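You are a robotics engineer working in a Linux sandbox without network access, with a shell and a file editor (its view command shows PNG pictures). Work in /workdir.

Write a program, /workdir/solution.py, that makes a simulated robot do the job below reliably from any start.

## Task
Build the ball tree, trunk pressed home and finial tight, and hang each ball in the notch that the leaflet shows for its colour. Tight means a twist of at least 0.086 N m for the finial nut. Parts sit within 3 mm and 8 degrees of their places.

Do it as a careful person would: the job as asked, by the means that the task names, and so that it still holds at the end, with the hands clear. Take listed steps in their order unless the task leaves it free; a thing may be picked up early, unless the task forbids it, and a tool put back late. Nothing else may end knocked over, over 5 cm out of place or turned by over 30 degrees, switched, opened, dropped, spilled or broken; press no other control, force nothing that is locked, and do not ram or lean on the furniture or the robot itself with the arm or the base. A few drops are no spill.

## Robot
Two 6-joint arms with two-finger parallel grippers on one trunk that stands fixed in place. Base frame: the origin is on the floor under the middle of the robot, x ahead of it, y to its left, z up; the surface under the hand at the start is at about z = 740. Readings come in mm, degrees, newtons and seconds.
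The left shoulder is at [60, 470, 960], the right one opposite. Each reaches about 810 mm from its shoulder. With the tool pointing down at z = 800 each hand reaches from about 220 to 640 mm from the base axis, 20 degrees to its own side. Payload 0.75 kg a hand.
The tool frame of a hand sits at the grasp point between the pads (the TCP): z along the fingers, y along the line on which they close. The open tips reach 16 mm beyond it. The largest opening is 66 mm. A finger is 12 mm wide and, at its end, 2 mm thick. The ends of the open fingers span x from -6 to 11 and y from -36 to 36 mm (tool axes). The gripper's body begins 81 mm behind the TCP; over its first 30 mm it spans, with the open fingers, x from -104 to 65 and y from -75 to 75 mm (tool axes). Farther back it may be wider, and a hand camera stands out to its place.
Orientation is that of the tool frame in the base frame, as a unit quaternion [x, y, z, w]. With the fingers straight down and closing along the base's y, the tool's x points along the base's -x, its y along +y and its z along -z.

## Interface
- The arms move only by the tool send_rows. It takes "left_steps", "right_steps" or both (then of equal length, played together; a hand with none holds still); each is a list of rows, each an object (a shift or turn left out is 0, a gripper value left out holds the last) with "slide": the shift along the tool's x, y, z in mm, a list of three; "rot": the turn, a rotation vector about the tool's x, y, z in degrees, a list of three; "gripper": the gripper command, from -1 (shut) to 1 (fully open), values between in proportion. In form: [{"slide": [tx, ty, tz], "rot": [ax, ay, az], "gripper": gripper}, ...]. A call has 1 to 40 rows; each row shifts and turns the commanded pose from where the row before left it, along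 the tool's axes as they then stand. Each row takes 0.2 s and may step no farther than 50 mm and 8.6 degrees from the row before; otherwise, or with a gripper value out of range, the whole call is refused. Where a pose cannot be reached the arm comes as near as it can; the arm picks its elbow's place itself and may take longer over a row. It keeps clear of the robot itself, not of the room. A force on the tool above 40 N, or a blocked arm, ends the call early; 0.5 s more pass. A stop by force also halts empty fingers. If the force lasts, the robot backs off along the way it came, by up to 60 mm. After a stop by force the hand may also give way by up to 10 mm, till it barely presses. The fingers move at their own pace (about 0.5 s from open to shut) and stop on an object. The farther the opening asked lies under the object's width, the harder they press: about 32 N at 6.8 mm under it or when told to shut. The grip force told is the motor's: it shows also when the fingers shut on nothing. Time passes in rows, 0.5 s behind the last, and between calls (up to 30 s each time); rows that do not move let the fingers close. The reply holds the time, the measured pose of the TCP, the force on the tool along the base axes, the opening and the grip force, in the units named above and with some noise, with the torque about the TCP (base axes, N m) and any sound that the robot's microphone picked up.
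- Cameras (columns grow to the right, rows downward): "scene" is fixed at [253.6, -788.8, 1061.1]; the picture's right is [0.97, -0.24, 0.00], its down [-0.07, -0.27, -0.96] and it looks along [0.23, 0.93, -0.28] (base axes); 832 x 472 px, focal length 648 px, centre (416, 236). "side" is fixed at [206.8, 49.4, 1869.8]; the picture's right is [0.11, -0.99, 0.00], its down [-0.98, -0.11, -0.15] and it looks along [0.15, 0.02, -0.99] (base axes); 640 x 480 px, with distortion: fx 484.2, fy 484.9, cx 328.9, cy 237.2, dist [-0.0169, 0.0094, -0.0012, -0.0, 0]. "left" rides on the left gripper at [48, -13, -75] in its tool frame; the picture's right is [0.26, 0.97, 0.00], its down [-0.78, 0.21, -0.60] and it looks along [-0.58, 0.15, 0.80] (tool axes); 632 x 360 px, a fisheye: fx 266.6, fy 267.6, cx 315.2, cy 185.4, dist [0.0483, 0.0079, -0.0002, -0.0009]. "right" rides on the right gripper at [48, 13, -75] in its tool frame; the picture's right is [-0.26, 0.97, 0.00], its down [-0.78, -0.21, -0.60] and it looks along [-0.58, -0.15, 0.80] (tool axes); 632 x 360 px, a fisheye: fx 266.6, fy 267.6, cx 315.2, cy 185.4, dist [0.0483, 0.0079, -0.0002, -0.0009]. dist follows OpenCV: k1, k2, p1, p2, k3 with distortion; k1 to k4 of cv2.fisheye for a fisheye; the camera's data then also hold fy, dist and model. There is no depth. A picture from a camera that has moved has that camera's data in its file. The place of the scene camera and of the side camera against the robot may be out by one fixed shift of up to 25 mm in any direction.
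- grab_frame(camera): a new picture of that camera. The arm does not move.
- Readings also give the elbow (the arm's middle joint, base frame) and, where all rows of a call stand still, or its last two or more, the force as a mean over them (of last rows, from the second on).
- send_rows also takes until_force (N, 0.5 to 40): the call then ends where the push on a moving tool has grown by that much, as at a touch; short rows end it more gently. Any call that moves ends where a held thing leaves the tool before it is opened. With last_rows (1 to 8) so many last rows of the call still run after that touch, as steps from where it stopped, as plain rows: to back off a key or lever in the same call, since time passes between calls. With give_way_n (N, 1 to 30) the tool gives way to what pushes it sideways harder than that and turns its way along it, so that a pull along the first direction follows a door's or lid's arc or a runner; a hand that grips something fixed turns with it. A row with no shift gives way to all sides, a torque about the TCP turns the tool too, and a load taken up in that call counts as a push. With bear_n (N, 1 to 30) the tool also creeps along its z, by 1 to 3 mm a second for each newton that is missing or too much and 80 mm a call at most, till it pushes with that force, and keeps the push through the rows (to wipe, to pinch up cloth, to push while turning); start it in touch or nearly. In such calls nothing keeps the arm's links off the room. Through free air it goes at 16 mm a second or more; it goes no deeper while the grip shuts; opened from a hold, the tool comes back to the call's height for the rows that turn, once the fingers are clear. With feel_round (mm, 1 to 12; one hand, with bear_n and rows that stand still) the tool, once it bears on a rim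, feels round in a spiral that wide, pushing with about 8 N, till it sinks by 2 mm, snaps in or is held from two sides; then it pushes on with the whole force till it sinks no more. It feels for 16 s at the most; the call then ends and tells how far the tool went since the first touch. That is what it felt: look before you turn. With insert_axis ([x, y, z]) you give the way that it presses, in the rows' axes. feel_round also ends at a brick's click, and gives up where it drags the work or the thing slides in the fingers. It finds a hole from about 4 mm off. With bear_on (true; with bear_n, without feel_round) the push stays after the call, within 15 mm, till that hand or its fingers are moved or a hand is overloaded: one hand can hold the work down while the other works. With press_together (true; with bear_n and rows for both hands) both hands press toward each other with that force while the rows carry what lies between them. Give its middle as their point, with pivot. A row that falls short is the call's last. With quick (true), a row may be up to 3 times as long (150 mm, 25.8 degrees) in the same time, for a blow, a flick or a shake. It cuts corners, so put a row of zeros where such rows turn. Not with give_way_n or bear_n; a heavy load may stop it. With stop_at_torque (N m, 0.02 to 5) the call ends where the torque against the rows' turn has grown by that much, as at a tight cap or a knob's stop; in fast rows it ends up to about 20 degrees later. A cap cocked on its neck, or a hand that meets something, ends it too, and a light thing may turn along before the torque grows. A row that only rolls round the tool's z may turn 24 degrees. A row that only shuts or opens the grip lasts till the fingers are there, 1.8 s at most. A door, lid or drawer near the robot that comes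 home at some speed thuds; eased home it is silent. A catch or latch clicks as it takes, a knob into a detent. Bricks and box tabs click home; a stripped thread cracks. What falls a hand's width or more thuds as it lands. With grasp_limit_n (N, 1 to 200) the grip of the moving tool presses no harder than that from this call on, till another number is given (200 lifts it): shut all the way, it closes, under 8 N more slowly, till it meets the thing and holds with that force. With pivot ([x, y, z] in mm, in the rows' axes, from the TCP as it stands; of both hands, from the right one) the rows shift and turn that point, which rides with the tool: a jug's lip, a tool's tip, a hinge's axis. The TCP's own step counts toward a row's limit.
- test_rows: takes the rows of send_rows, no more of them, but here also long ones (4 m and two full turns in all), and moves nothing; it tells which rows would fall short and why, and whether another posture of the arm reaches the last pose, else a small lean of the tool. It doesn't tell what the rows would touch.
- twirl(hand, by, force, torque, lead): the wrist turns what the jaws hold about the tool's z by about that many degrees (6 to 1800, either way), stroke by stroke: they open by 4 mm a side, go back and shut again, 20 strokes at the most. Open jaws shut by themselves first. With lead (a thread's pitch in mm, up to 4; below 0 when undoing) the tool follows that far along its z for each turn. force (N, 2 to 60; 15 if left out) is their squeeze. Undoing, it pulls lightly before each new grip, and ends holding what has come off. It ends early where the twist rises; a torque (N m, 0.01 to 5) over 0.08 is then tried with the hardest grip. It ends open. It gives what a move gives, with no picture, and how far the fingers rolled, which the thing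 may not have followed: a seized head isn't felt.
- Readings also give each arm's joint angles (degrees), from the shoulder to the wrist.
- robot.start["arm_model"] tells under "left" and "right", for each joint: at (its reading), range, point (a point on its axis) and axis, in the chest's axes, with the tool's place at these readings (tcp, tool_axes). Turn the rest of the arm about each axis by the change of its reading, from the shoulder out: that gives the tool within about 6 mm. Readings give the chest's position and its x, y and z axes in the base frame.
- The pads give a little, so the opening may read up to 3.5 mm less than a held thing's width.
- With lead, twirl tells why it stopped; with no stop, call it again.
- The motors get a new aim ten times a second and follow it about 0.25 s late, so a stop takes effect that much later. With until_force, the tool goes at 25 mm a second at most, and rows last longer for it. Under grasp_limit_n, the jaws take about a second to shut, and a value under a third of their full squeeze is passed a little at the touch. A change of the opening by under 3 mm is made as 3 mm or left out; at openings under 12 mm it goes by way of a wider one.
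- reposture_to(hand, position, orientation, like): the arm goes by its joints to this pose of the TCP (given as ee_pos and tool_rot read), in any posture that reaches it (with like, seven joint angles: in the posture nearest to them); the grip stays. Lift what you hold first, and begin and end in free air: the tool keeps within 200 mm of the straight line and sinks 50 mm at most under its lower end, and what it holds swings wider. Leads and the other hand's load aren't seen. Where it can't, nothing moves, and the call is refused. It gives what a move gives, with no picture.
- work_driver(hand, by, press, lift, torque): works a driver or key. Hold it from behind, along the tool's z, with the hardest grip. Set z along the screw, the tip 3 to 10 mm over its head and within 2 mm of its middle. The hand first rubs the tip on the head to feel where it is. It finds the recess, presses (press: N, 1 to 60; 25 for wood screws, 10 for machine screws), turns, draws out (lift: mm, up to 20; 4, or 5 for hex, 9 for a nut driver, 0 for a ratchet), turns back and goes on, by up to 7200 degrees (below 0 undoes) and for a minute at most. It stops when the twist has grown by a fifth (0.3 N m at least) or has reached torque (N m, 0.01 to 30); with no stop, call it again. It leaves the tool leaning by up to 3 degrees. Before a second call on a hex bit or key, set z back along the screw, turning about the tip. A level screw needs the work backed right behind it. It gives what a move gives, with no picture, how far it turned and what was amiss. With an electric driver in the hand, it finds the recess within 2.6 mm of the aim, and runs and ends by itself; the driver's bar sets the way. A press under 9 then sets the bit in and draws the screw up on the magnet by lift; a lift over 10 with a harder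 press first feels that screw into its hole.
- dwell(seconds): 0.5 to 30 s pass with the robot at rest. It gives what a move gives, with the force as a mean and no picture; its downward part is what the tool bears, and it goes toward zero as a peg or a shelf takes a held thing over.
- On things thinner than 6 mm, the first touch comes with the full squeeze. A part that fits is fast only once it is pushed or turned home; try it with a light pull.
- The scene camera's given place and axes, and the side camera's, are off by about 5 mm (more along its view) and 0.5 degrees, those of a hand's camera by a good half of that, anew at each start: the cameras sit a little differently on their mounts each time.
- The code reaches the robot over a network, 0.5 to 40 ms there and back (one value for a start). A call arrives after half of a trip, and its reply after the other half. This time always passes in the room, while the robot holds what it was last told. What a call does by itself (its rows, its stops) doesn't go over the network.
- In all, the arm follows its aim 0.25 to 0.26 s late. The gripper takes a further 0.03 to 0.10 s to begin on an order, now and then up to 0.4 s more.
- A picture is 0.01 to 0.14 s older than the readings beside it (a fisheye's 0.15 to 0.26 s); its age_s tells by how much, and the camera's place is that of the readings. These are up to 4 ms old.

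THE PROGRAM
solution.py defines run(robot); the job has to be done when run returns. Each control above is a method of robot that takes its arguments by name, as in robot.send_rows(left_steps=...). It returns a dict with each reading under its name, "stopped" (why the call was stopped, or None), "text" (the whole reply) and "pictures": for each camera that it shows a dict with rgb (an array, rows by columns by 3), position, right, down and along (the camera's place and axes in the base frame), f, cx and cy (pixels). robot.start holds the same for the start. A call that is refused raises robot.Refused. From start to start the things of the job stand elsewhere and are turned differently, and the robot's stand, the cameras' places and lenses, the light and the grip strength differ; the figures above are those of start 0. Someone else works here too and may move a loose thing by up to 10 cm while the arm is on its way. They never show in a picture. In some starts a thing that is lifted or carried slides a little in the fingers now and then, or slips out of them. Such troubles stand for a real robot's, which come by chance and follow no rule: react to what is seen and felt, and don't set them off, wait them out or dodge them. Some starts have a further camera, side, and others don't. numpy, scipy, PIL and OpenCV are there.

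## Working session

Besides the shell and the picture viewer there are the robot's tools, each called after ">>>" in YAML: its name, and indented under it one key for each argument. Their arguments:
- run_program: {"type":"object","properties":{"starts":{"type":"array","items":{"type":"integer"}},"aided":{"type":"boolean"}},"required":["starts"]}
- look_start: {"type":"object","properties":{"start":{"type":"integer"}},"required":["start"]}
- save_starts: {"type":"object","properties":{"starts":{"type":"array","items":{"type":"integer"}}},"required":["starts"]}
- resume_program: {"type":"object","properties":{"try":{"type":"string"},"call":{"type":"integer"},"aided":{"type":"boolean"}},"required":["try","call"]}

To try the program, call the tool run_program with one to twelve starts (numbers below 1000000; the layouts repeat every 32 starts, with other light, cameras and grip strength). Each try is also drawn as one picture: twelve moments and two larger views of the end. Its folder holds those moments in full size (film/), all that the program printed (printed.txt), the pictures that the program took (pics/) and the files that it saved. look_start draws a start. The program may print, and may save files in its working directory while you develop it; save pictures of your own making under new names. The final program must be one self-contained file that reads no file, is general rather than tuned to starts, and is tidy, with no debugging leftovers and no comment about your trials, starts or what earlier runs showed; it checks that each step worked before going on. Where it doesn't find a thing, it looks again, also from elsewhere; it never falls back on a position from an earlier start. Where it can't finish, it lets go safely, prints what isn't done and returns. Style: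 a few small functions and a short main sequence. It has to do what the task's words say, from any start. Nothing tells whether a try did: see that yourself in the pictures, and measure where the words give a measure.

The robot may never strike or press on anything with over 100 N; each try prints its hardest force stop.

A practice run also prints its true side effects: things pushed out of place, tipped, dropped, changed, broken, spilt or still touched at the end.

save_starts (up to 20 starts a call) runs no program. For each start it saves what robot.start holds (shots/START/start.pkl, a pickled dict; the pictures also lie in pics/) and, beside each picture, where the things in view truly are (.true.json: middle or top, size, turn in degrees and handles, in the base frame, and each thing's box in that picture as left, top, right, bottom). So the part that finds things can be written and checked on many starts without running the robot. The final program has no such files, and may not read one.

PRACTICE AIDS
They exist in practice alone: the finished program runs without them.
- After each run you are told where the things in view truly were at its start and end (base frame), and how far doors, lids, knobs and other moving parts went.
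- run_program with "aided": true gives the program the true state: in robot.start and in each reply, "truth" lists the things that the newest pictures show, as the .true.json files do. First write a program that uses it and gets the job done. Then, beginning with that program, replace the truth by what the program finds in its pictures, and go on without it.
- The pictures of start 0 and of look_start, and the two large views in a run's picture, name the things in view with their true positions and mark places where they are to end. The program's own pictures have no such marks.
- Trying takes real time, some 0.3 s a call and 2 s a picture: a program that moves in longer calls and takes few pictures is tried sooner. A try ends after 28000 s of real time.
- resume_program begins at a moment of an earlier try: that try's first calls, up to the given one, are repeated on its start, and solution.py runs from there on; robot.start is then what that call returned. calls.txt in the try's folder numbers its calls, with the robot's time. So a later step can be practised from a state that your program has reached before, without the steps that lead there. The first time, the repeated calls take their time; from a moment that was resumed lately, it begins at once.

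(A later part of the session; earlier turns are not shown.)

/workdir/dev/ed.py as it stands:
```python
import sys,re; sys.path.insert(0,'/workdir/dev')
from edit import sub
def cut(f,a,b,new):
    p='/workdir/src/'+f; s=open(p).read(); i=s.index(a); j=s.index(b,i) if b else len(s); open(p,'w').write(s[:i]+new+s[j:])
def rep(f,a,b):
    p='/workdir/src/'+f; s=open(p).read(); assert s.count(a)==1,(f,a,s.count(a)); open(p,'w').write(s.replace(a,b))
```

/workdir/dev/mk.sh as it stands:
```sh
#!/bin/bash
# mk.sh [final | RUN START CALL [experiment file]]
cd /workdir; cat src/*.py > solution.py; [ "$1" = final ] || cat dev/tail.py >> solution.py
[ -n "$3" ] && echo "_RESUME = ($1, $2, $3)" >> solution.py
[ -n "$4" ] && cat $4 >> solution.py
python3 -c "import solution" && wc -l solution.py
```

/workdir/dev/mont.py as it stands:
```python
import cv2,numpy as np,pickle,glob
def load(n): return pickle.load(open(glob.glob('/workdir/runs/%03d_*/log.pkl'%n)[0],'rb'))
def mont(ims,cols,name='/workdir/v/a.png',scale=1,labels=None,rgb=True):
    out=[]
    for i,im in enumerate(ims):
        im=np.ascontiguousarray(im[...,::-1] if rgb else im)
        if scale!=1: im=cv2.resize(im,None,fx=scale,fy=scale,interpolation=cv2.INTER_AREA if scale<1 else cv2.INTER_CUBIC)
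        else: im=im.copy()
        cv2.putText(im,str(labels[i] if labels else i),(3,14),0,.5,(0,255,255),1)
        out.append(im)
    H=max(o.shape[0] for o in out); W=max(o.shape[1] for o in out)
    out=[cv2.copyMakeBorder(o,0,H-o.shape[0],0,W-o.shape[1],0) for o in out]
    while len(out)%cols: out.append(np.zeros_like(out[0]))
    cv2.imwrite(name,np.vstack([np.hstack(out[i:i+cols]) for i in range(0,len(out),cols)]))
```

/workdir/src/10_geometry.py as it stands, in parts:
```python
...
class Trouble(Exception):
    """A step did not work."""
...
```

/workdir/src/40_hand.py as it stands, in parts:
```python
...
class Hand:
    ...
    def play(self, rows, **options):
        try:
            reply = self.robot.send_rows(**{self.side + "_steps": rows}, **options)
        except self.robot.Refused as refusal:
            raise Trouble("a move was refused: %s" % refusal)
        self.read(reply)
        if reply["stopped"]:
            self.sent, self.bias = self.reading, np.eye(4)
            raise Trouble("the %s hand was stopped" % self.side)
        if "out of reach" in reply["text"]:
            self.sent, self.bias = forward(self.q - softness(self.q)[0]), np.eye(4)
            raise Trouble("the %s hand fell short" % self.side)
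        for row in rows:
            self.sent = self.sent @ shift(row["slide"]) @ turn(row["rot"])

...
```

View /workdir/runs/044_start148/film.png

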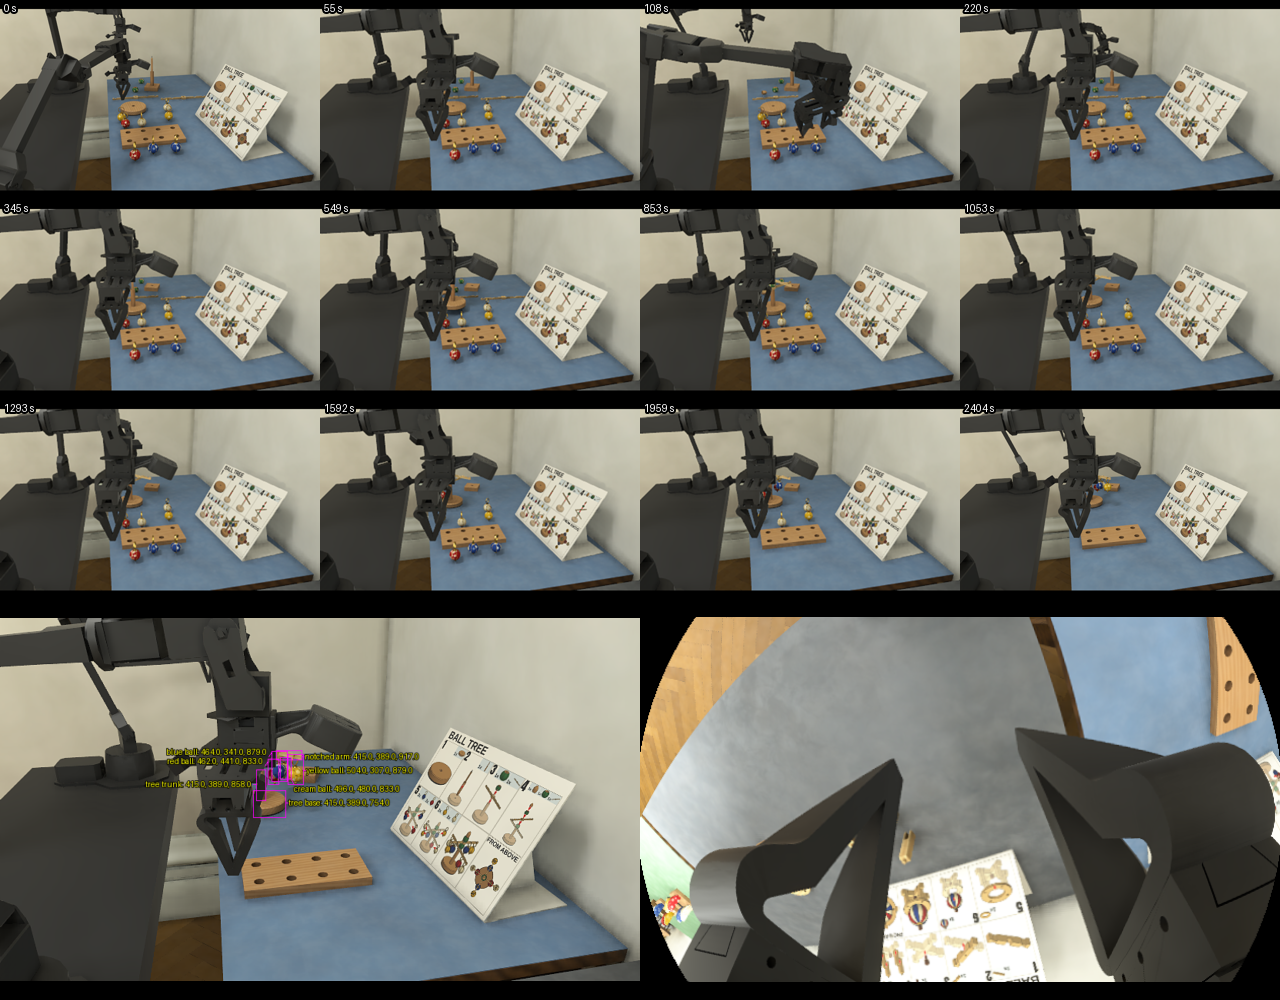

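```bash
cd /workdir; cat > dev/last.py <<'EOF'
import sys,glob,re; sys.path.insert(0,'/workdir/dev')
from mont import mont
import cv2
ims=[];lab=[]
for d in sorted(glob.glob('/workdir/runs/%s_*'%sys.argv[1])):
    f=sorted(glob.glob(d+'/pics/*.png'),key=lambda p:int(p.split('/')[-1].split('_')[0]))
    ims.append(cv2.imread(f[-1])); lab.append(d.split('_')[-1])
mont(ims,3,labels=lab,rgb=False,scale=.85)
EOF
python3 dev/last.py 044; for s in 149 148; do ls runs/044_start$s/pics/*.png | sed 's#.*/##; s/.png//' | sort -n | sed 's/_left/L/; s/_right/R/' | tr '\n' ' '; echo; echo; done
```

```text
000L 000R 000_scene 000_side 009L 013L 016L 020L 024L 028L 032L 036L 040L 044L 048L 052L 055L 061R 064R 068R 072R 076R 080R 083R 087R 091R 094R 098R 103L 106L 110L 113L 117L 129L 133L 136L 140L 169L 172L 175L 179L 182L 213L 216L 219L 235L 239L 262L 265L 268L 271L 276L 280L 283L 288L 291L 294L 297L 300L 304L 307L 310L 313L 316L 320L 323L 326L 330R 333R 337R 340R 343R 346R 349R 352R 356R 359R 362R 367L 370L 373L 386L 391L 394L 397L 434L 437L 440L 445L 448L 461L 465L 468L 471L 504L 507L 510L 534L 537L 540L 569L 572L 575L 600L 603L 606L 641L 644L 648L 651L 654L 665L 669L 672L 675L 708L 711L 714L 718L 721L 739L 742L 761L 765L 768L 771L 774L 786L 789L 807L 810L 814L 826L 830L 854L 857L 860L 863L 867L 879L 883L 886L 889L 917L 920L 924L 927L 930L 941L 945L 948L 951L 972L 976L 979L 982L 985L 1192L 1195L 1198L 1211L 1214L 1232L 1235L 1238L 1241L 1244L 1255L 1260L 1264L 1267L 1295L 1305L 1314L 1326L 1330L 1333L 1338R 1341R 1344R 1355R 1358R 1381L 1384L 1387L 1398L 1403L 1406L 1409L 1443L 1447L 1450L 1454R 1457R 1461L 1474L 1479L 1482L 1485L 1514L 1518L 1521L 1525R 1528R 1531R 1545R 1548R 1575L 1578L 1581L 1592L 1596L 1599L 1602L 1632L 1636L 1640L 1643L 1646L 1649L 1660L 1665L 1668L 1671L 1691L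 1695L 1698L 1702R 1705R 1710L 1724L 1728L 1731L 1734L 1760L 1764L 1767L 1771R 1774R 1777R 1788R 1791R 1820L 1823L 1826L 1837L 1841L 1844L 1847L 1868L 1872L 1875L 1879R 1882R 1885R 1897R 1900R 1925L 1928L 1931L 1943L 1948L 1951L 1954L 1974L 1978L 1981L 1984L 1987L 

000L 000R 000_scene 000_side 009L 013L 016L 020L 024L 028L 032L 036L 040L 044L 048L 052L 055L 061R 064R 068R 072R 076R 080R 083R 087R 091R 094R 098R 103L 106L 110L 115L 119L 134L 138L 141L 145L 172L 176L 179L 182L 186L 206L 209L 213L 228L 236L 239L 242L 246L 249L 252L 257L 260L 263L 266L 269L 273L 276L 280R 283R 286R 290R 293R 296R 299R 302R 306R 309R 312R 317L 320L 323L 338L 341L 361L 365L 368L 371L 374L 384L 389L 392L 395L 427L 430L 433L 436L 439L 451L 455L 458L 461L 493L 496L 499L 503L 506L 521L 525L 528L 531L 561L 564L 567L 571L 574L 588L 591L 613L 616L 619L 622L 625L 638L 641L 660L 663L 666L 669L 673L 685L 689L 692L 695L 720L 724L 727L 730L 733L 746L 750L 753L 756L 777L 780L 783L 803L 806L 809L 831L 834L 837L 840L 843L 1043L 1046L 1049L 1052L 1055L 1067L 1073L 1076L 1079L 1108L 1117L 1128L 1140L 1144L 1148L 1152R 1155R 1159L 1171L 1176L 1179L 1182L 1217L 1221L 1224L 1228R 1231R 1235L 1249L 1253L 1256L 1259L 1288L 1292L 1295L 1299R 1302R 1306R 1318R 1322R 1325R 1328R 1348L 1351L 1354L 1365L 1371L 1374L 1377L 1405L 1409L 1412L 1415L 1419L 1422L 1433L 1439L 1442L 1445L 1468L 1472L 1475L 1478L 1481L 1484L 1495L 1500L 1503L 1506L 1525L 1529L 1532L 1535L 1538L 1541L 1551L 1555L 1558L 1561L 1581L 1585L 1588L 1592L 1595L 1598L 1611L 1616L 1619L 1622L 1641L 1649L 1653L 1656L 1659L 1662L 
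```

View /workdir/v/a.png

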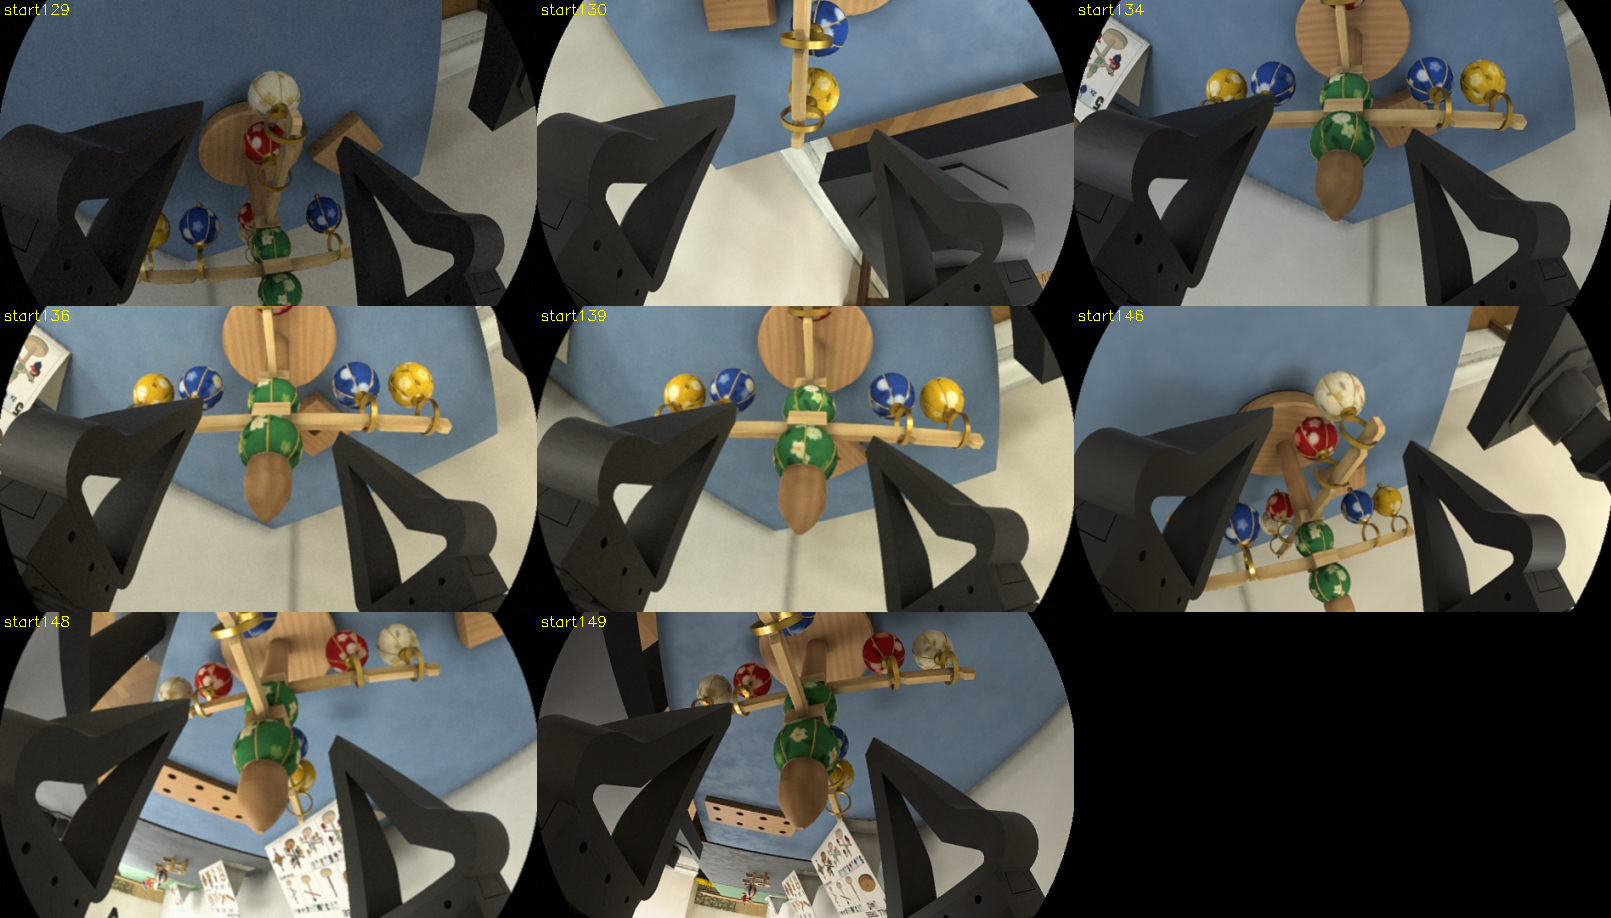

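```bash
cd /workdir; python3 - <<'EOF'
import sys; sys.path.insert(0,'/workdir/dev')
from mont import mont
import cv2
L=[(148,213),(148,228),(148,317),(149,262),(149,265),(149,268),(149,271),(149,367),(149,373)]
mont([cv2.imread('runs/044_start%d/pics/%03d_left.png'%l) for l in L],3,labels=[str(l) for l in L],rgb=False,scale=.85)
EOF
sed -n 205,232p runs/044_start148/calls.txt | tr '\n' ';'
```

```text
205 381.6 s dwell;206 381.6 s grab_frame;207 384.6 s send_rows;208 385.6 s dwell;209 385.6 s grab_frame;210 388.0 s send_rows;211 389.0 s dwell;212 389.0 s grab_frame;213 392.6 s send_rows;214 393.6 s dwell;215 393.6 s grab_frame;216 398.2 s send_rows;217 399.2 s dwell;218 399.2 s grab_frame;219 407.9 s send_rows;220 410.2 s send_rows;221 411.3 s dwell;222 411.3 s grab_frame;223 414.7 s send_rows;224 415.7 s dwell;225 415.7 s grab_frame;226 418.5 s send_rows;227 419.5 s dwell;228 419.5 s grab_frame;229 423.9 s send_rows;230 424.9 s dwell;231 424.9 s grab_frame;232 430.4 s send_rows;
```

View /workdir/v/a.png

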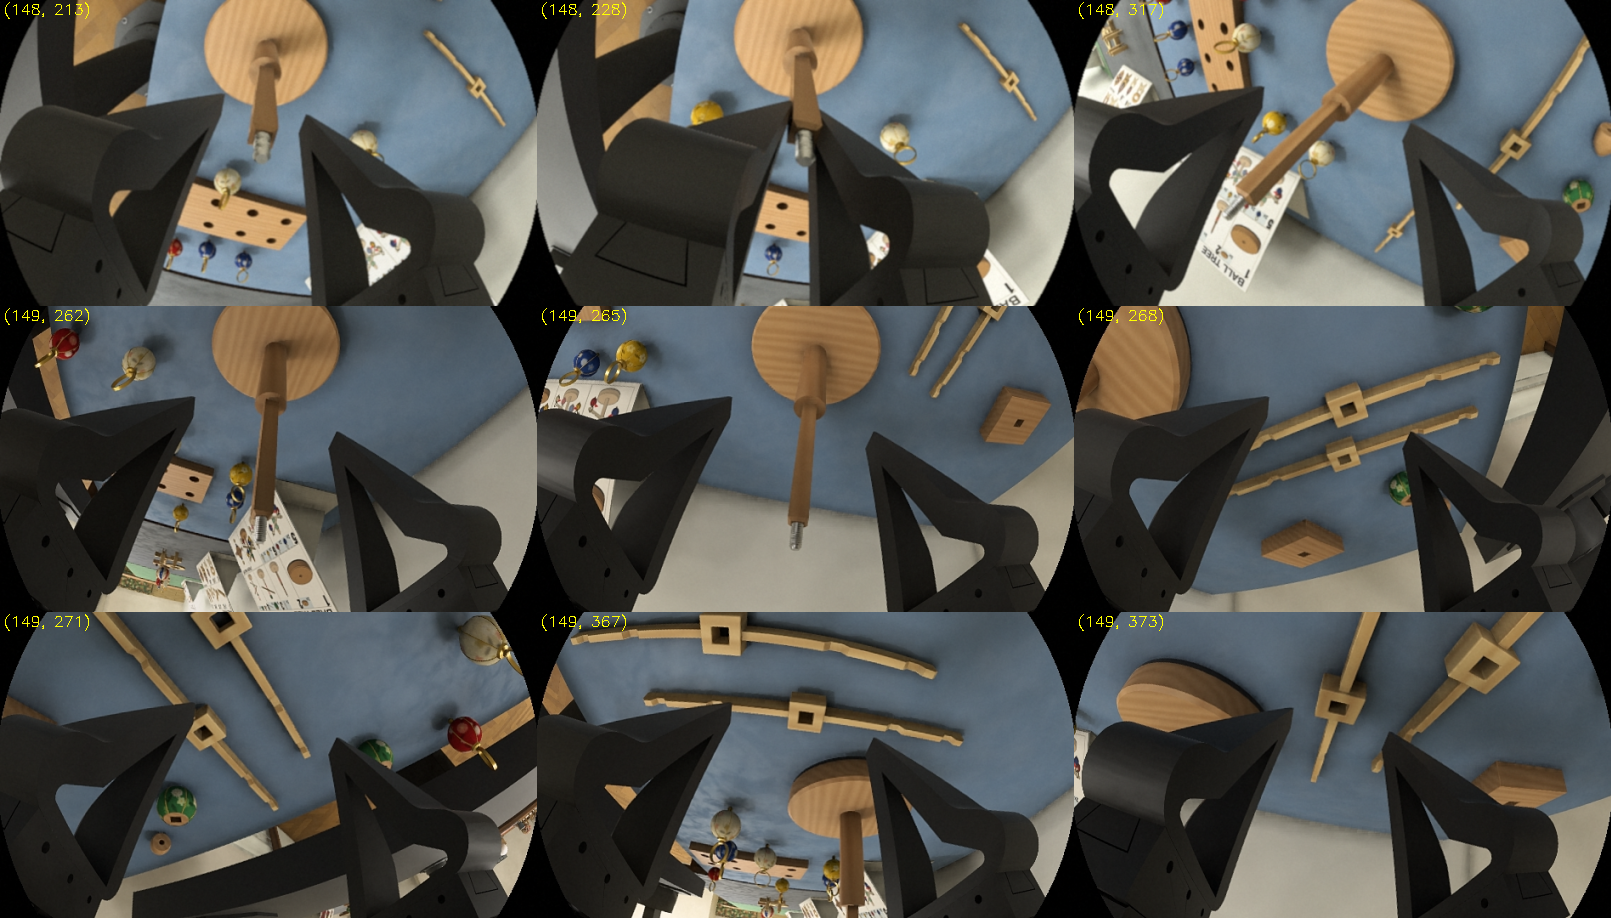

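```bash
cd /workdir; rm -rf runs/044*/pics; cat > /tmp/e.py <<'EOF'
import sys; sys.path.insert(0,'/workdir/dev')
from ed import *
rep('40_hand.py','''raise Trouble("the %s hand was stopped" % self.side)''','''raise Trouble("a move was %s" % reply["stopped"])''')
EOF
python3 /tmp/e.py; grep -h "STOP" runs/0[34]*/out.txt | cut -d']' -f2 | cut -c1-130 | sed 's/[0-9]\+/N/g' | sort | uniq -c; dev/mk.sh
```

```text
      1  STOP stopped in row N (left hand): it sank and bears again, or is held from two sides; the commanded pose is now the measured one
      3  STOP stopped in row N (left hand): the arm was blocked (upper arm on something outside); the commanded pose is now the measured o
      1  STOP stopped in row N (left hand): the force on the tool changed by as much as was asked; the commanded pose now lies on the row
      3  STOP stopped in row N (left hand): the force on the tool passed its limit at N N (the readings are from after the stop); the co
      9  STOP stopped in row N (left hand): the force on the tool passed its limit at N N (the readings are from after the stop); the com
      1  STOP stopped in row N (left hand): the held thing left the tool; the commanded pose is now the measured one [-N.N, -N.N, N.N
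      3  STOP stopped in row N (left hand): the held thing left the tool; the commanded pose is now the measured one [-N.N, N.N, -N.N
      2  STOP stopped in row N (left hand): the held thing left the tool; the commanded pose is now the measured one [-N.N, N.N, N.N
      2  STOP stopped in row N (left hand): the held thing left the tool; the commanded pose is now the measured one [N.N, N.N, -N.N
      3  STOP stopped in row N (left hand): the held thing left the tool; the commanded pose is now the measured one [N.N, N.N, N.N
      1  STOP stopped in row N (right hand): the held thing left the tool; the commanded pose is now the measured one [-N.N, -N.N, N.N
      1  STOP stopped in row N (right hand): the held thing left the tool; the commanded pose is now the measured one [N.N, N.N, -N.N
2349 solution.py
```

>>> run_program:
  starts: [112,115,120,122,123,124,125,127]
  aided: true

```text
start 112: the program ran to its end; ended at 2556 s after 1744 calls; force stops 0; side effects: none; picture: runs/045_start112/film.png
truly, at the start (base frame, mm): tree base middle [556.0, 222.0, 754.0], turned 108.0 degrees; notched arm middle [448.0, 356.0, 747.0], turned 174.0 degrees; green bead middle [249.0, 202.0, 756.0], turned 178.0 degrees; red ball middle [255.0, 141.0, 782.0], turned -173.0 degrees; red ball middle [420.0, 48.0, 782.0], turned 45.0 degrees; cream ball middle [365.0, 241.0, 782.0], turned -90.0 degrees; cream ball middle [421.0, -183.0, 782.0], turned -80.0 degrees; notched arm middle [448.0, 472.0, 747.0], turned 1.0 degrees; green bead middle [342.0, 611.0, 756.0], turned -143.0 degrees; blue ball middle [332.0, -26.0, 790.0], turned -61.0 degrees; blue ball middle [551.0, -99.0, 782.0], turned 29.0 degrees; yellow ball middle [555.0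, 49.0, 759.0], turned 132.0 degrees; yellow ball middle [308.0, -209.0, 782.0], turned -130.0 degrees; tree trunk middle [494.0, 591.0, 856.0], turned -78.0 degrees; finial nut middle [357.0, 528.0, 753.0], turned -102.0 degrees; ball board middle [370.0, -60.0, 750.0], turned -90.0 degrees
truly, at the end (base frame, mm): tree base middle [405.0, 462.0, 754.0], turned 149.0 degrees; notched arm middle [405.0, 461.0, 871.0], turned -119.0 degrees; green bead middle [405.0, 461.0, 894.0], turned -120.0 degrees; red ball middle [438.0, 523.0, 833.0], turned -117.0 degrees; red ball middle [371.0, 401.0, 833.0], turned -119.0 degrees; cream ball middle [346.0, 355.0, 833.0], turned -120.0 degrees; cream ball middle [463.0, 568.0, 833.0], turned -117.0 degrees; notched arm middle [405.0, 462.0, 917.0], turned -29.0 degrees; green bead middle [405.0, 461.0, 940.0], turned 150.0 degrees; blue ball middle [344.0, 496.0, 879.0], turned -29.0 degrees; blue ball middle [465.0, 428.0, 879.0], turned 151.0 degrees; yellow ball middle [511.0, 403.0, 879.0], turned -27.0 degrees; yellow ball middle [298.0, 522.0, 879.0], turned -29.0 degrees; tree trunk middle [405.0, 462.0, 858.0], turned -29.0 degrees; finial nut middle [405.0, 462.0, 973.0], turned 76.0 degrees; trunk block middle [492.0, 590.0, 753.0], turned -78.0 degrees
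The tree is built and all balls hang.

start 115: the program ran to its end; ended at 2917 s after 1949 calls; force stops 2, the hardest at 40 N; side effects: none; picture: runs/045_start115/film.png
truly, at the start (base frame, mm): tree base middle [612.0, 204.0, 754.0], turned -172.0 degrees; notched arm middle [391.0, 349.0, 747.0], turned 177.0 degrees; green bead middle [318.0, 526.0, 756.0], turned -157.0 degrees; red ball middle [332.0, 57.0, 782.0], turned -161.0 degrees; red ball middle [340.0, -291.0, 782.0], turned 80.0 degrees; cream ball middle [594.0, -133.0, 782.0], turned 67.0 degrees; cream ball middle [424.0, 131.0, 782.0], turned 132.0 degrees; notched arm middle [416.0, 424.0, 747.0], turned 2.0 degrees; green bead middle [424.0, 618.0, 756.0], turned -118.0 degrees; blue ball middle [484.0, 217.0, 782.0], turned 145.0 degrees; blue ball middle [497.0, -227.0, 782.0], turned -159.0 degrees; yellow ball middle [593.0, 58.0, 782.0], turned -102.0 degrees; yellow ball middle [563.0, -259.0, 782.0], turned 89.0 degrees; tree trunk middle [495.0, 515.0, 856.0], turned -90.0 degrees; finial nut middle [687.0, 412.0, 753.0], turned -104.0 degrees; ball board middle [420.0, -110.0, 750.0], turned -90.0 degrees
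truly, at the end (base frame, mm): tree base middle [400.0, 384.0, 754.0], turned 132.0 degrees; notched arm middle [400.0, 384.0, 871.0], turned 41.0 degrees; green bead middle [400.0, 384.0, 894.0], turned 41.0 degrees; red ball middle [453.0, 430.0, 833.0], turned -140.0 degrees; red ball middle [349.0, 338.0, 833.0], turned 43.0 degrees; cream ball middle [309.0, 304.0, 833.0], turned -138.0 degrees; cream ball middle [492.0, 464.0, 833.0], turned -139.0 degrees; notched arm middle [400.0, 384.0, 917.0], turned 133.0 degrees; green bead middle [400.0, 384.0, 940.0], turned -141.0 degrees; blue ball middle [447.0, 332.0, 879.0], turned 132.0 degrees; blue ball middle [354.0, 435.0, 879.0], turned -47.0 degrees; yellow ball middle [482.0, 295.0, 879.0], turned -48.0 degrees; yellow ball middle [318.0, 473.0, 879.0], turned 133.0 degrees; tree trunk middle [400.0, 384.0, 858.0], turned -139.0 degrees; finial nut middle [400.0, 384.0, 973.0], turned -145.0 degrees; trunk block middle [494.0, 515.0, 753.0], turned -89.0 degrees
Trouble: a move was stopped in row 21 (left hand): the arm was blocked; the commanded pose is now the measured one.
Trouble: a move was stopped in row 17 (left hand): the force on the tool passed its limit at 40 N (the readings are from after the stop); the commanded pose is now the measured one.
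Trouble: a move was stopped in row 11 (left hand): the force on the tool passed its limit at 40 N (the readings are from after the stop); the commanded pose is now the measured one.
The tree is built and all balls hang.

start 120: the program ran to its end; ended at 2508 s after 1603 calls; force stops 0; side effects: none; picture: runs/045_start120/film.png
truly, at the start (base frame, mm): tree base middle [374.0, 138.0, 754.0], turned -83.0 degrees; notched arm middle [439.0, 259.0, 747.0], turned 2.0 degrees; green bead middle [307.0, 429.0, 756.0], turned -68.0 degrees; red ball middle [289.0, -86.0, 782.0], turned -21.0 degrees; red ball middle [641.0, -15.0, 782.0], turned 58.0 degrees; cream ball middle [536.0, 106.0, 782.0], turned 31.0 degrees; cream ball middle [397.0, -5.0, 782.0], turned 58.0 degrees; notched arm middle [469.0, 314.0, 747.0], turned -1.0 degrees; green bead middle [431.0, 455.0, 756.0], turned 56.0 degrees; blue ball middle [424.0, -361.0, 757.0], turned -102.0 degrees; blue ball middle [387.0, -110.0, 782.0], turned 21.0 degrees; yellow ball middle [317.0, -4.0, 782.0], turned -131.0 degrees; yellow ball middle [457.0, -88.0, 782.0], turned -7.0 degrees; tree trunk middle [544.0, 407.0, 856.0], turned -79.0 degrees; finial nut middle [433.0, 542.0, 753.0], turned -171.0 degrees; ball board middle [457.0, -221.0, 750.0], turned -89.0 degrees
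truly, at the end (base frame, mm): tree base middle [413.0, 304.0, 754.0], turned -54.0 degrees; notched arm middle [412.0, 304.0, 871.0], turned 35.0 degrees; green bead middle [412.0, 304.0, 894.0], turned -56.0 degrees; red ball middle [354.0, 263.0, 833.0], turned 35.0 degrees; red ball middle [470.0, 343.0, 833.0], turned -146.0 degrees; cream ball middle [314.0, 235.0, 833.0], turned 34.0 degrees; cream ball middle [512.0, 373.0, 833.0], turned 34.0 degrees; notched arm middle [413.0, 303.0, 917.0], turned -56.0 degrees; green bead middle [413.0, 303.0, 940.0], turned 34.0 degrees; blue ball middle [452.0, 246.0, 879.0], turned 124.0 degrees; blue ball middle [373.0, 362.0, 879.0], turned -56.0 degrees; yellow ball middle [481.0, 203.0, 879.0], turned 124.0 degrees; yellow ball middle [344.0, 404.0, 879.0], turned -55.0 degrees; tree trunk middle [413.0, 304.0, 858.0], turned -55.0 degrees; finial nut middle [413.0, 304.0, 973.0], turned 97.0 degrees; trunk block middle [543.0, 407.0, 753.0], turned -78.0 degrees
The tree is built and all balls hang.

start 122: the program ran to its end; ended at 2572 s after 1725 calls; force stops 0; side effects: none; picture: runs/045_start122/film.png
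truly, at the start (base frame, mm): tree base middle [402.0, 259.0, 754.0], turned 180.0 degrees; notched arm middle [471.0, 375.0, 747.0], turned -7.0 degrees; green bead middle [336.0, 488.0, 756.0], turned 37.0 degrees; red ball middle [535.0, 155.0, 782.0], turned -23.0 degrees; red ball middle [553.0, 38.0, 782.0], turned -112.0 degrees; cream ball middle [359.0, 125.0, 782.0], turned -88.0 degrees; cream ball middle [395.0, -209.0, 782.0], turned -119.0 degrees; notched arm middle [651.0, 553.0, 747.0], turned -63.0 degrees; green bead middle [287.0, 637.0, 756.0], turned -137.0 degrees; blue ball middle [451.0, -192.0, 759.0], turned 1.0 degrees; blue ball middle [399.0, 47.0, 782.0], turned -75.0 degrees; yellow ball middle [257.0, 64.0, 782.0], turned 153.0 degrees; yellow ball middle [280.0, -234.0, 782.0], turned -103.0 degrees; tree trunk middle [439.0, 523.0, 856.0], turned -91.0 degrees; finial nut middle [265.0, 506.0, 753.0], turned 12.0 degrees; ball board middle [370.0, -60.0, 750.0], turned -90.0 degrees
truly, at the end (base frame, mm): tree base middle [444.0, 371.0, 754.0], turned -135.0 degrees; notched arm middle [444.0, 371.0, 871.0], turned 46.0 degrees; green bead middle [444.0, 371.0, 894.0], turned 45.0 degrees; red ball middle [491.0, 420.0, 833.0], turned 48.0 degrees; red ball middle [395.0, 321.0, 833.0], turned 46.0 degrees; cream ball middle [529.0, 458.0, 833.0], turned 46.0 degrees; cream ball middle [359.0, 285.0, 833.0], turned 45.0 degrees; notched arm middle [444.0, 371.0, 917.0], turned -45.0 degrees; green bead middle [444.0, 371.0, 940.0], turned -136.0 degrees; blue ball middle [492.0, 323.0, 879.0], turned -42.0 degrees; blue ball middle [395.0, 420.0, 879.0], turned -45.0 degrees; yellow ball middle [528.0, 285.0, 879.0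], turned -45.0 degrees; yellow ball middle [357.0, 458.0, 879.0], turned -45.0 degrees; tree trunk middle [444.0, 371.0, 858.0], turned -44.0 degrees; finial nut middle [443.0, 371.0, 973.0], turned -86.0 degrees; trunk block middle [438.0, 523.0, 753.0], turned -91.0 degrees
The tree is built and all balls hang.

start 123: the program ran to its end; ended at 2697 s after 1782 calls; force stops 0; side effects: none; picture: runs/045_start123/film.png
truly, at the start (base frame, mm): tree base middle [532.0, 188.0, 754.0], turned 11.0 degrees; notched arm middle [359.0, 349.0, 747.0], turned 172.0 degrees; green bead middle [329.0, 553.0, 756.0], turned 158.0 degrees; red ball middle [343.0, 220.0, 782.0], turned 70.0 degrees; red ball middle [285.0, -169.0, 782.0], turned 18.0 degrees; cream ball middle [266.0, 46.0, 782.0], turned 121.0 degrees; cream ball middle [541.0, 17.0, 782.0], turned 2.0 degrees; notched arm middle [431.0, 435.0, 747.0], turned 5.0 degrees; green bead middle [253.0, 516.0, 756.0], turned 82.0 degrees; blue ball middle [480.0, -208.0, 782.0], turned 157.0 degrees; blue ball middle [391.0, -145.0, 782.0], turned -99.0 degrees; yellow ball middle [587.0, -106.0, 757.0], turned 168.0 degrees; yellow ball middle [295.0, 133.0, 782.0], turned 7.0 degrees; tree trunk middle [494.0, 541.0, 856.0], turned -71.0 degrees; finial nut middle [304.0, 620.0, 753.0], turned 135.0 degrees; ball board middle [370.0, -60.0, 750.0], turned -90.0 degrees
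truly, at the end (base frame, mm): tree base middle [477.0, 396.0, 754.0], turned 52.0 degrees; notched arm middle [476.0, 396.0, 871.0], turned -130.0 degrees; green bead middle [476.0, 396.0, 940.0], turned 139.0 degrees; red ball middle [432.0, 344.0, 833.0], turned 51.0 degrees; red ball middle [522.0, 449.0, 833.0], turned 48.0 degrees; cream ball middle [555.0, 489.0, 833.0], turned -132.0 degrees; cream ball middle [397.0, 304.0, 833.0], turned 50.0 degrees; notched arm middle [476.0, 397.0, 917.0], turned -40.0 degrees; green bead middle [476.0, 396.0, 894.0], turned 49.0 degrees; blue ball middle [530.0, 352.0, 879.0], turned -41.0 degrees; blue ball middle [422.0, 441.0, 879.0], turned -42.0 degrees; yellow ball middle [570.0, 319.0, 879.0], turned 138.0 degrees; yellow ball middle [383.0, 473.0, 879.0], turned 140.0 degrees; tree trunk middle [477.0, 396.0, 858.0], turned -40.0 degrees; finial nut middle [477.0, 396.0, 973.0], turned 113.0 degrees; trunk block middle [494.0, 541.0, 753.0], turned -71.0 degrees
Trouble: a move was stopped in row 1 (left hand): the held thing left the tool; the commanded pose is now the measured one.
The tree is built and all balls hang.

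start 124: the program ran to its end; ended at 2468 s after 1632 calls; force stops 0; side effects: none; picture: runs/045_start124/film.png
truly, at the start (base frame, mm): tree base middle [346.0, 209.0, 754.0], turned 4.0 degrees; notched arm middle [444.0, 346.0, 747.0], turned -5.0 degrees; green bead middle [376.0, 480.0, 756.0], turned -171.0 degrees; red ball middle [264.0, 75.0, 782.0], turned 177.0 degrees; red ball middle [414.0, 74.0, 782.0], turned -18.0 degrees; cream ball middle [342.0, 24.0, 782.0], turned 105.0 degrees; cream ball middle [435.0, -1.0, 782.0], turned -125.0 degrees; notched arm middle [383.0, 414.0, 747.0], turned 0.0 degrees; green bead middle [253.0, 498.0, 756.0], turned 89.0 degrees; blue ball middle [461.0, -242.0, 782.0], turned 0.0 degrees; blue ball middle [566.0, -147.0, 782.0], turned 65.0 degrees; yellow ball middle [627.0, 188.0, 782.0], turned -87.0 degrees; yellow ball middle [528.0, 81.0, 782.0], turned -22.0 degrees; tree trunk middle [525.0, 492.0, 856.0], turned -89.0 degrees; finial nut middle [450.0, 615.0, 753.0], turned 11.0 degrees; ball board middle [370.0, -110.0, 750.0], turned -90.0 degrees
truly, at the end (base frame, mm): tree base middle [435.0, 304.0, 754.0], turned 26.0 degrees; notched arm middle [435.0, 304.0, 871.0], turned 25.0 degrees; green bead middle [434.0, 304.0, 894.0], turned 115.0 degrees; red ball middle [499.0, 335.0, 833.0], turned -155.0 degrees; red ball middle [372.0, 274.0, 833.0], turned 27.0 degrees; cream ball middle [545.0, 356.0, 833.0], turned -155.0 degrees; cream ball middle [324.0, 252.0, 833.0], turned 25.0 degrees; notched arm middle [434.0, 304.0, 917.0], turned -65.0 degrees; green bead middle [435.0, 304.0, 940.0], turned 24.0 degrees; blue ball middle [463.0, 242.0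, 879.0], turned 115.0 degrees; blue ball middle [406.0, 367.0, 879.0], turned 115.0 degrees; yellow ball middle [384.0, 416.0, 879.0], turned -66.0 degrees; yellow ball middle [485.0, 194.0, 879.0], turned -66.0 degrees; tree trunk middle [435.0, 304.0, 858.0], turned -65.0 degrees; finial nut middle [435.0, 304.0, 973.0], turned 53.0 degrees; trunk block middle [524.0, 492.0, 753.0], turned -89.0 degrees
The tree is built and all balls hang.

start 125: the program ran to its end; ended at 2909 s after 1880 calls; force stops 0; side effects: none; picture: runs/045_start125/film.png
truly, at the start (base frame, mm): tree base middle [477.0, 232.0, 754.0], turned -9.0 degrees; notched arm middle [481.0, 376.0, 747.0], turned -8.0 degrees; green bead middle [515.0, 567.0, 756.0], turned 173.0 degrees; red ball middle [531.0, 69.0, 782.0], turned 93.0 degrees; red ball middle [627.0, -129.0, 782.0], turned -46.0 degrees; cream ball middle [365.0, -245.0, 782.0], turned 130.0 degrees; cream ball middle [529.0, -192.0, 782.0], turned -136.0 degrees; notched arm middle [475.0, 469.0, 747.0], turned 6.0 degrees; green bead middle [351.0, 609.0, 756.0], turned 72.0 degrees; blue ball middle [327.0, 168.0, 782.0], turned 146.0 degrees; blue ball middle [440.0, -209.0, 782.0], turned -56.0 degrees; yellow ball middle [623.0, 72.0, 782.0], turned -131.0 degrees; yellow ball middle [387.0, 84.0, 782.0], turned 7.0 degrees; tree trunk middle [619.0, 578.0, 856.0], turned -63.0 degrees; finial nut middle [421.0, 557.0, 753.0], turned -57.0 degrees; ball board middle [420.0, -60.0, 750.0], turned -90.0 degrees
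truly, at the end (base frame, mm): tree base middle [440.0, 377.0, 754.0], turned 44.0 degrees; notched arm middle [440.0, 376.0, 871.0], turned 42.0 degrees; green bead middle [440.0, 376.0, 894.0], turned 131.0 degrees; red ball middle [492.0, 423.0, 833.0], turned 42.0 degrees; red ball middle [388.0, 329.0, 833.0], turned 42.0 degrees; cream ball middle [349.0, 296.0, 833.0], turned 42.0 degrees; cream ball middle [531.0, 458.0, 833.0], turned -138.0 degrees; notched arm middle [440.0, 376.0, 917.0], turned -49.0 degrees; green bead middle [440.0, 377.0, 940.0], turned 41.0 degrees; blue ball middle [394.0, 430.0, 879.0], turned 131.0 degrees; blue ball middle [486.0, 324.0, 879.0], turned -49.0 degrees; yellow ball middle [360.0, 468.0, 879.0], turned 132.0 degrees; yellow ball middle [520.0, 285.0, 879.0], turned 132.0 degrees; tree trunk middle [440.0, 377.0, 858.0], turned -48.0 degrees; finial nut middle [440.0, 377.0, 973.0], turned 127.0 degrees; slotted post middle [470.0, -805.0, 782.0], turned -90.0 degrees
Trouble: the finial is not where it was.
The tree is built and all balls hang.

start 127: the program ran to its end; ended at 2647 s after 1712 calls; force stops 0; side effects: none; picture: runs/045_start127/film.png
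truly, at the start (base frame, mm): tree base middle [351.0, 200.0, 754.0], turned 90.0 degrees; notched arm middle [532.0, 312.0, 747.0], turned -3.0 degrees; green bead middle [326.0, 568.0, 756.0], turned -109.0 degrees; red ball middle [486.0, 236.0, 782.0], turned -151.0 degrees; red ball middle [560.0, 158.0, 782.0], turned -28.0 degrees; cream ball middle [607.0, -190.0, 782.0], turned -20.0 degrees; cream ball middle [411.0, -287.0, 782.0], turned 156.0 degrees; notched arm middle [403.0, 403.0, 747.0], turned 2.0 degrees; green bead middle [479.0, 677.0, 756.0], turned 63.0 degrees; blue ball middle [488.0, -1.0, 782.0], turned 75.0 degrees; blue ball middle [619.0, -77.0, 782.0], turned 76.0 degrees; yellow ball middle [467.0, 117.0, 782.0], turned 87.0 degrees; yellow ball middle [323.0, 42.0, 782.0], turned -148.0 degrees; tree trunk middle [575.0, 496.0, 856.0], turned -96.0 degrees; finial nut middle [287.0, 322.0, 753.0], turned 61.0 degrees; ball board middle [420.0, -110.0, 750.0], turned -90.0 degrees
truly, at the end (base frame, mm): tree base middle [432.0, 495.0, 754.0], turned -116.0 degrees; notched arm middle [432.0, 495.0, 871.0], turned 64.0 degrees; green bead middle [432.0, 495.0, 894.0], turned -114.0 degrees; red ball middle [402.0, 434.0, 833.0], turned -114.0 degrees; red ball middle [462.0, 557.0, 833.0], turned -117.0 degrees; cream ball middle [380.0, 386.0, 833.0], turned 62.0 degrees; cream ball middle [484.0, 606.0, 833.0], turned -115.0 degrees; notched arm middle [432.0, 495.0, 917.0], turned -26.0 degrees; green bead middle [432.0, 495.0, 940.0], turned 65.0 degrees; blue ball middle [369.0, 526.0, 879.0], turned 154.0 degrees; blue ball middle [494.0, 465.0, 879.0], turned 152.0 degrees; yellow ball middle [541.0, 443.0, 879.0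], turned -26.0 degrees; yellow ball middle [323.0, 548.0, 879.0], turned -26.0 degrees; tree trunk middle [432.0, 495.0, 858.0], turned -24.0 degrees; finial nut middle [432.0, 495.0, 973.0], turned -42.0 degrees; trunk block middle [575.0, 496.0, 753.0], turned -96.0 degrees
Trouble: the finial is not where it was.
Trouble: the finial is not where it was.
The tree is built and all balls hang.
```

```bash
cd /workdir; rm -rf runs/045*/pics; python3 dev/hung.py 045 | sed 's/y[+-][0-9]*([+-][0-9]*) //g; s/([0-9]*)//g'; grep -n -B7 -A7 "STOP" runs/045_start115/out.txt | grep -v ">> Trouble" | cut -c1-190
```

```text
112 -1,-1,+0 t0 | -1,-1,+0 t0 | -0,-1,+0 t1 | -1,-0,+0 t2 | +0,-1,+0 t1 | -0,+0,+0 t1 | -1,-0,+0 t0 | +1,+1,+0 t1
115 +0,-0,+0 t1 | -1,-1,+0 t2 | -1,-1,+0 t2 | -1,-1,+0 t1 | -1,-1,+0 t1 | +0,+1,+0 t1 | -0,+0,+0 t0 | -1,+1,+0 t0
120 -0,-1,+0 t1 | +1,-0,+0 t1 | -2,-0,+0 t1 | -1,+0,+0 t1 | +1,-0,+0 t0 | -1,+0,+0 t2 | -1,-1,+0 t1 | +0,-1,+0 t0
122 -2,+0,+0 t1 | -2,+0,+0 t2 | -1,+1,+0 t2 | -2,-1,+0 t0 | +0,+1,+0 t1 | -1,-0,+0 t0 | -0,-1,+0 t0 | +1,-0,+0 t1
123 -2,-0,+0 t0 | +0,+0,+0 t1 | -1,-1,+0 t0 | -2,-2,+0 t1 | +0,+1,+0 t1 | -0,-1,+0 t1 | +0,+1,+0 t1 | +0,+1,+0 t0
124 -0,-1,+0 t1 | -1,+1,+0 t1 | +1,-0,+0 t1 | -1,-0,+0 t0 | +1,+1,+0 t2 | -2,+0,+0 t0 | -0,+1,+0 t0 | +1,+2,+0 t1
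125 +0,+0,+0 t1 | -1,+1,+0 t0 | +0,+0,+0 t1 | -1,+1,+0 t0 | +0,-0,+0 t2 | +1,+1,+0 t1 | -1,+1,+0 t2 | -0,-0,+0 t0
127 -1,+0,+0 t1 | +0,+0,+0 t1 | -1,-1,+0 t0 | -1,+1,+0 t1 | -2,+0,+0 t1 | -1,+0,+0 t2 | +1,+2,+0 t1 | -1,-0,+0 t0
56-[231 416s]   examined base true+0+1-1 y-172 t0
57-[231 416s]  PICK base left BARE_TREE_GRIPS cost267 lean32>32 to table [585. 265. 768.] x20 z(0>0)
58-[234 428s]    sight base 0.69/0.9 0.90/0.8 [ 0.3 -0.2  0.1] 0.1deg 
59-[241 435s]    creep [-0.3 -0.3 -0.1] n6 [-6.9  3.6  0.4] 
60-[249 443s]    load 0.73 max0.73/16 [3.7 3.  2.4] 2.2deg w8.8 true+0+1-1 y-172 t0
61-[249 443s]   picked true+0+1-1 y-172 t0
62-[249 443s]  PUT base left BARE_TREE_GRIPS cost245 lean30>30 to table [585. 265. 768.] x20 z(0>0)
63:[250 449s] STOP stopped in row 21 (left hand): the arm was blocked; the commanded pose is now the measured one [-0.1, -0.7, -6.1] [0.1, 0.9, 1.1]
65-[250 449s]  PUT base left BARE_TREE_GRIPS cost331 lean15>30 to table [585. 265. 768.] x20 z(0>0)
66:[251 453s] STOP stopped in row 17 (left hand): the force on the tool passed its limit at 40 N (the readings are from after the stop); the commanded pose is now the measured one [-3.6, 1.1
68-[251 453s]  PUT base left BARE_TREE_GRIPS cost368 lean15>30 to table [585. 265. 768.] x20 z(0>0)
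69:[252 456s] STOP stopped in row 11 (left hand): the force on the tool passed its limit at 40 N (the readings are from after the stop); the commanded pose is now the measured one [-4.2, 2.6
71-[252 456s]  PUT base left BARE_TREE_GRIPS cost399 lean18>30 to table [585. 265. 768.] x5 z(0>0)
72-[255 461s]    load 0.83 max0.84/17 [-1.5 -2.3  5.8] 1.3deg w8.8 true-0+2-1 y93 t2
73-[261 467s]    creep [ 0.3  1.8 -0.5] n1 [ 22.   -4.1 -13. ] 
74-[268 473s]    creep [ 0.9 -1.2  4.1] n7 [ 11.7  -2.7 -11.8] STUCK
75-[278 489s]    locate base 0.57 [583.2 265.4 768.3] x16 z(94>1)
76-[278 489s]    sight base 0.67/0.9 0.91/0.7 [ 0.  0. -0.] 0.1deg 
```

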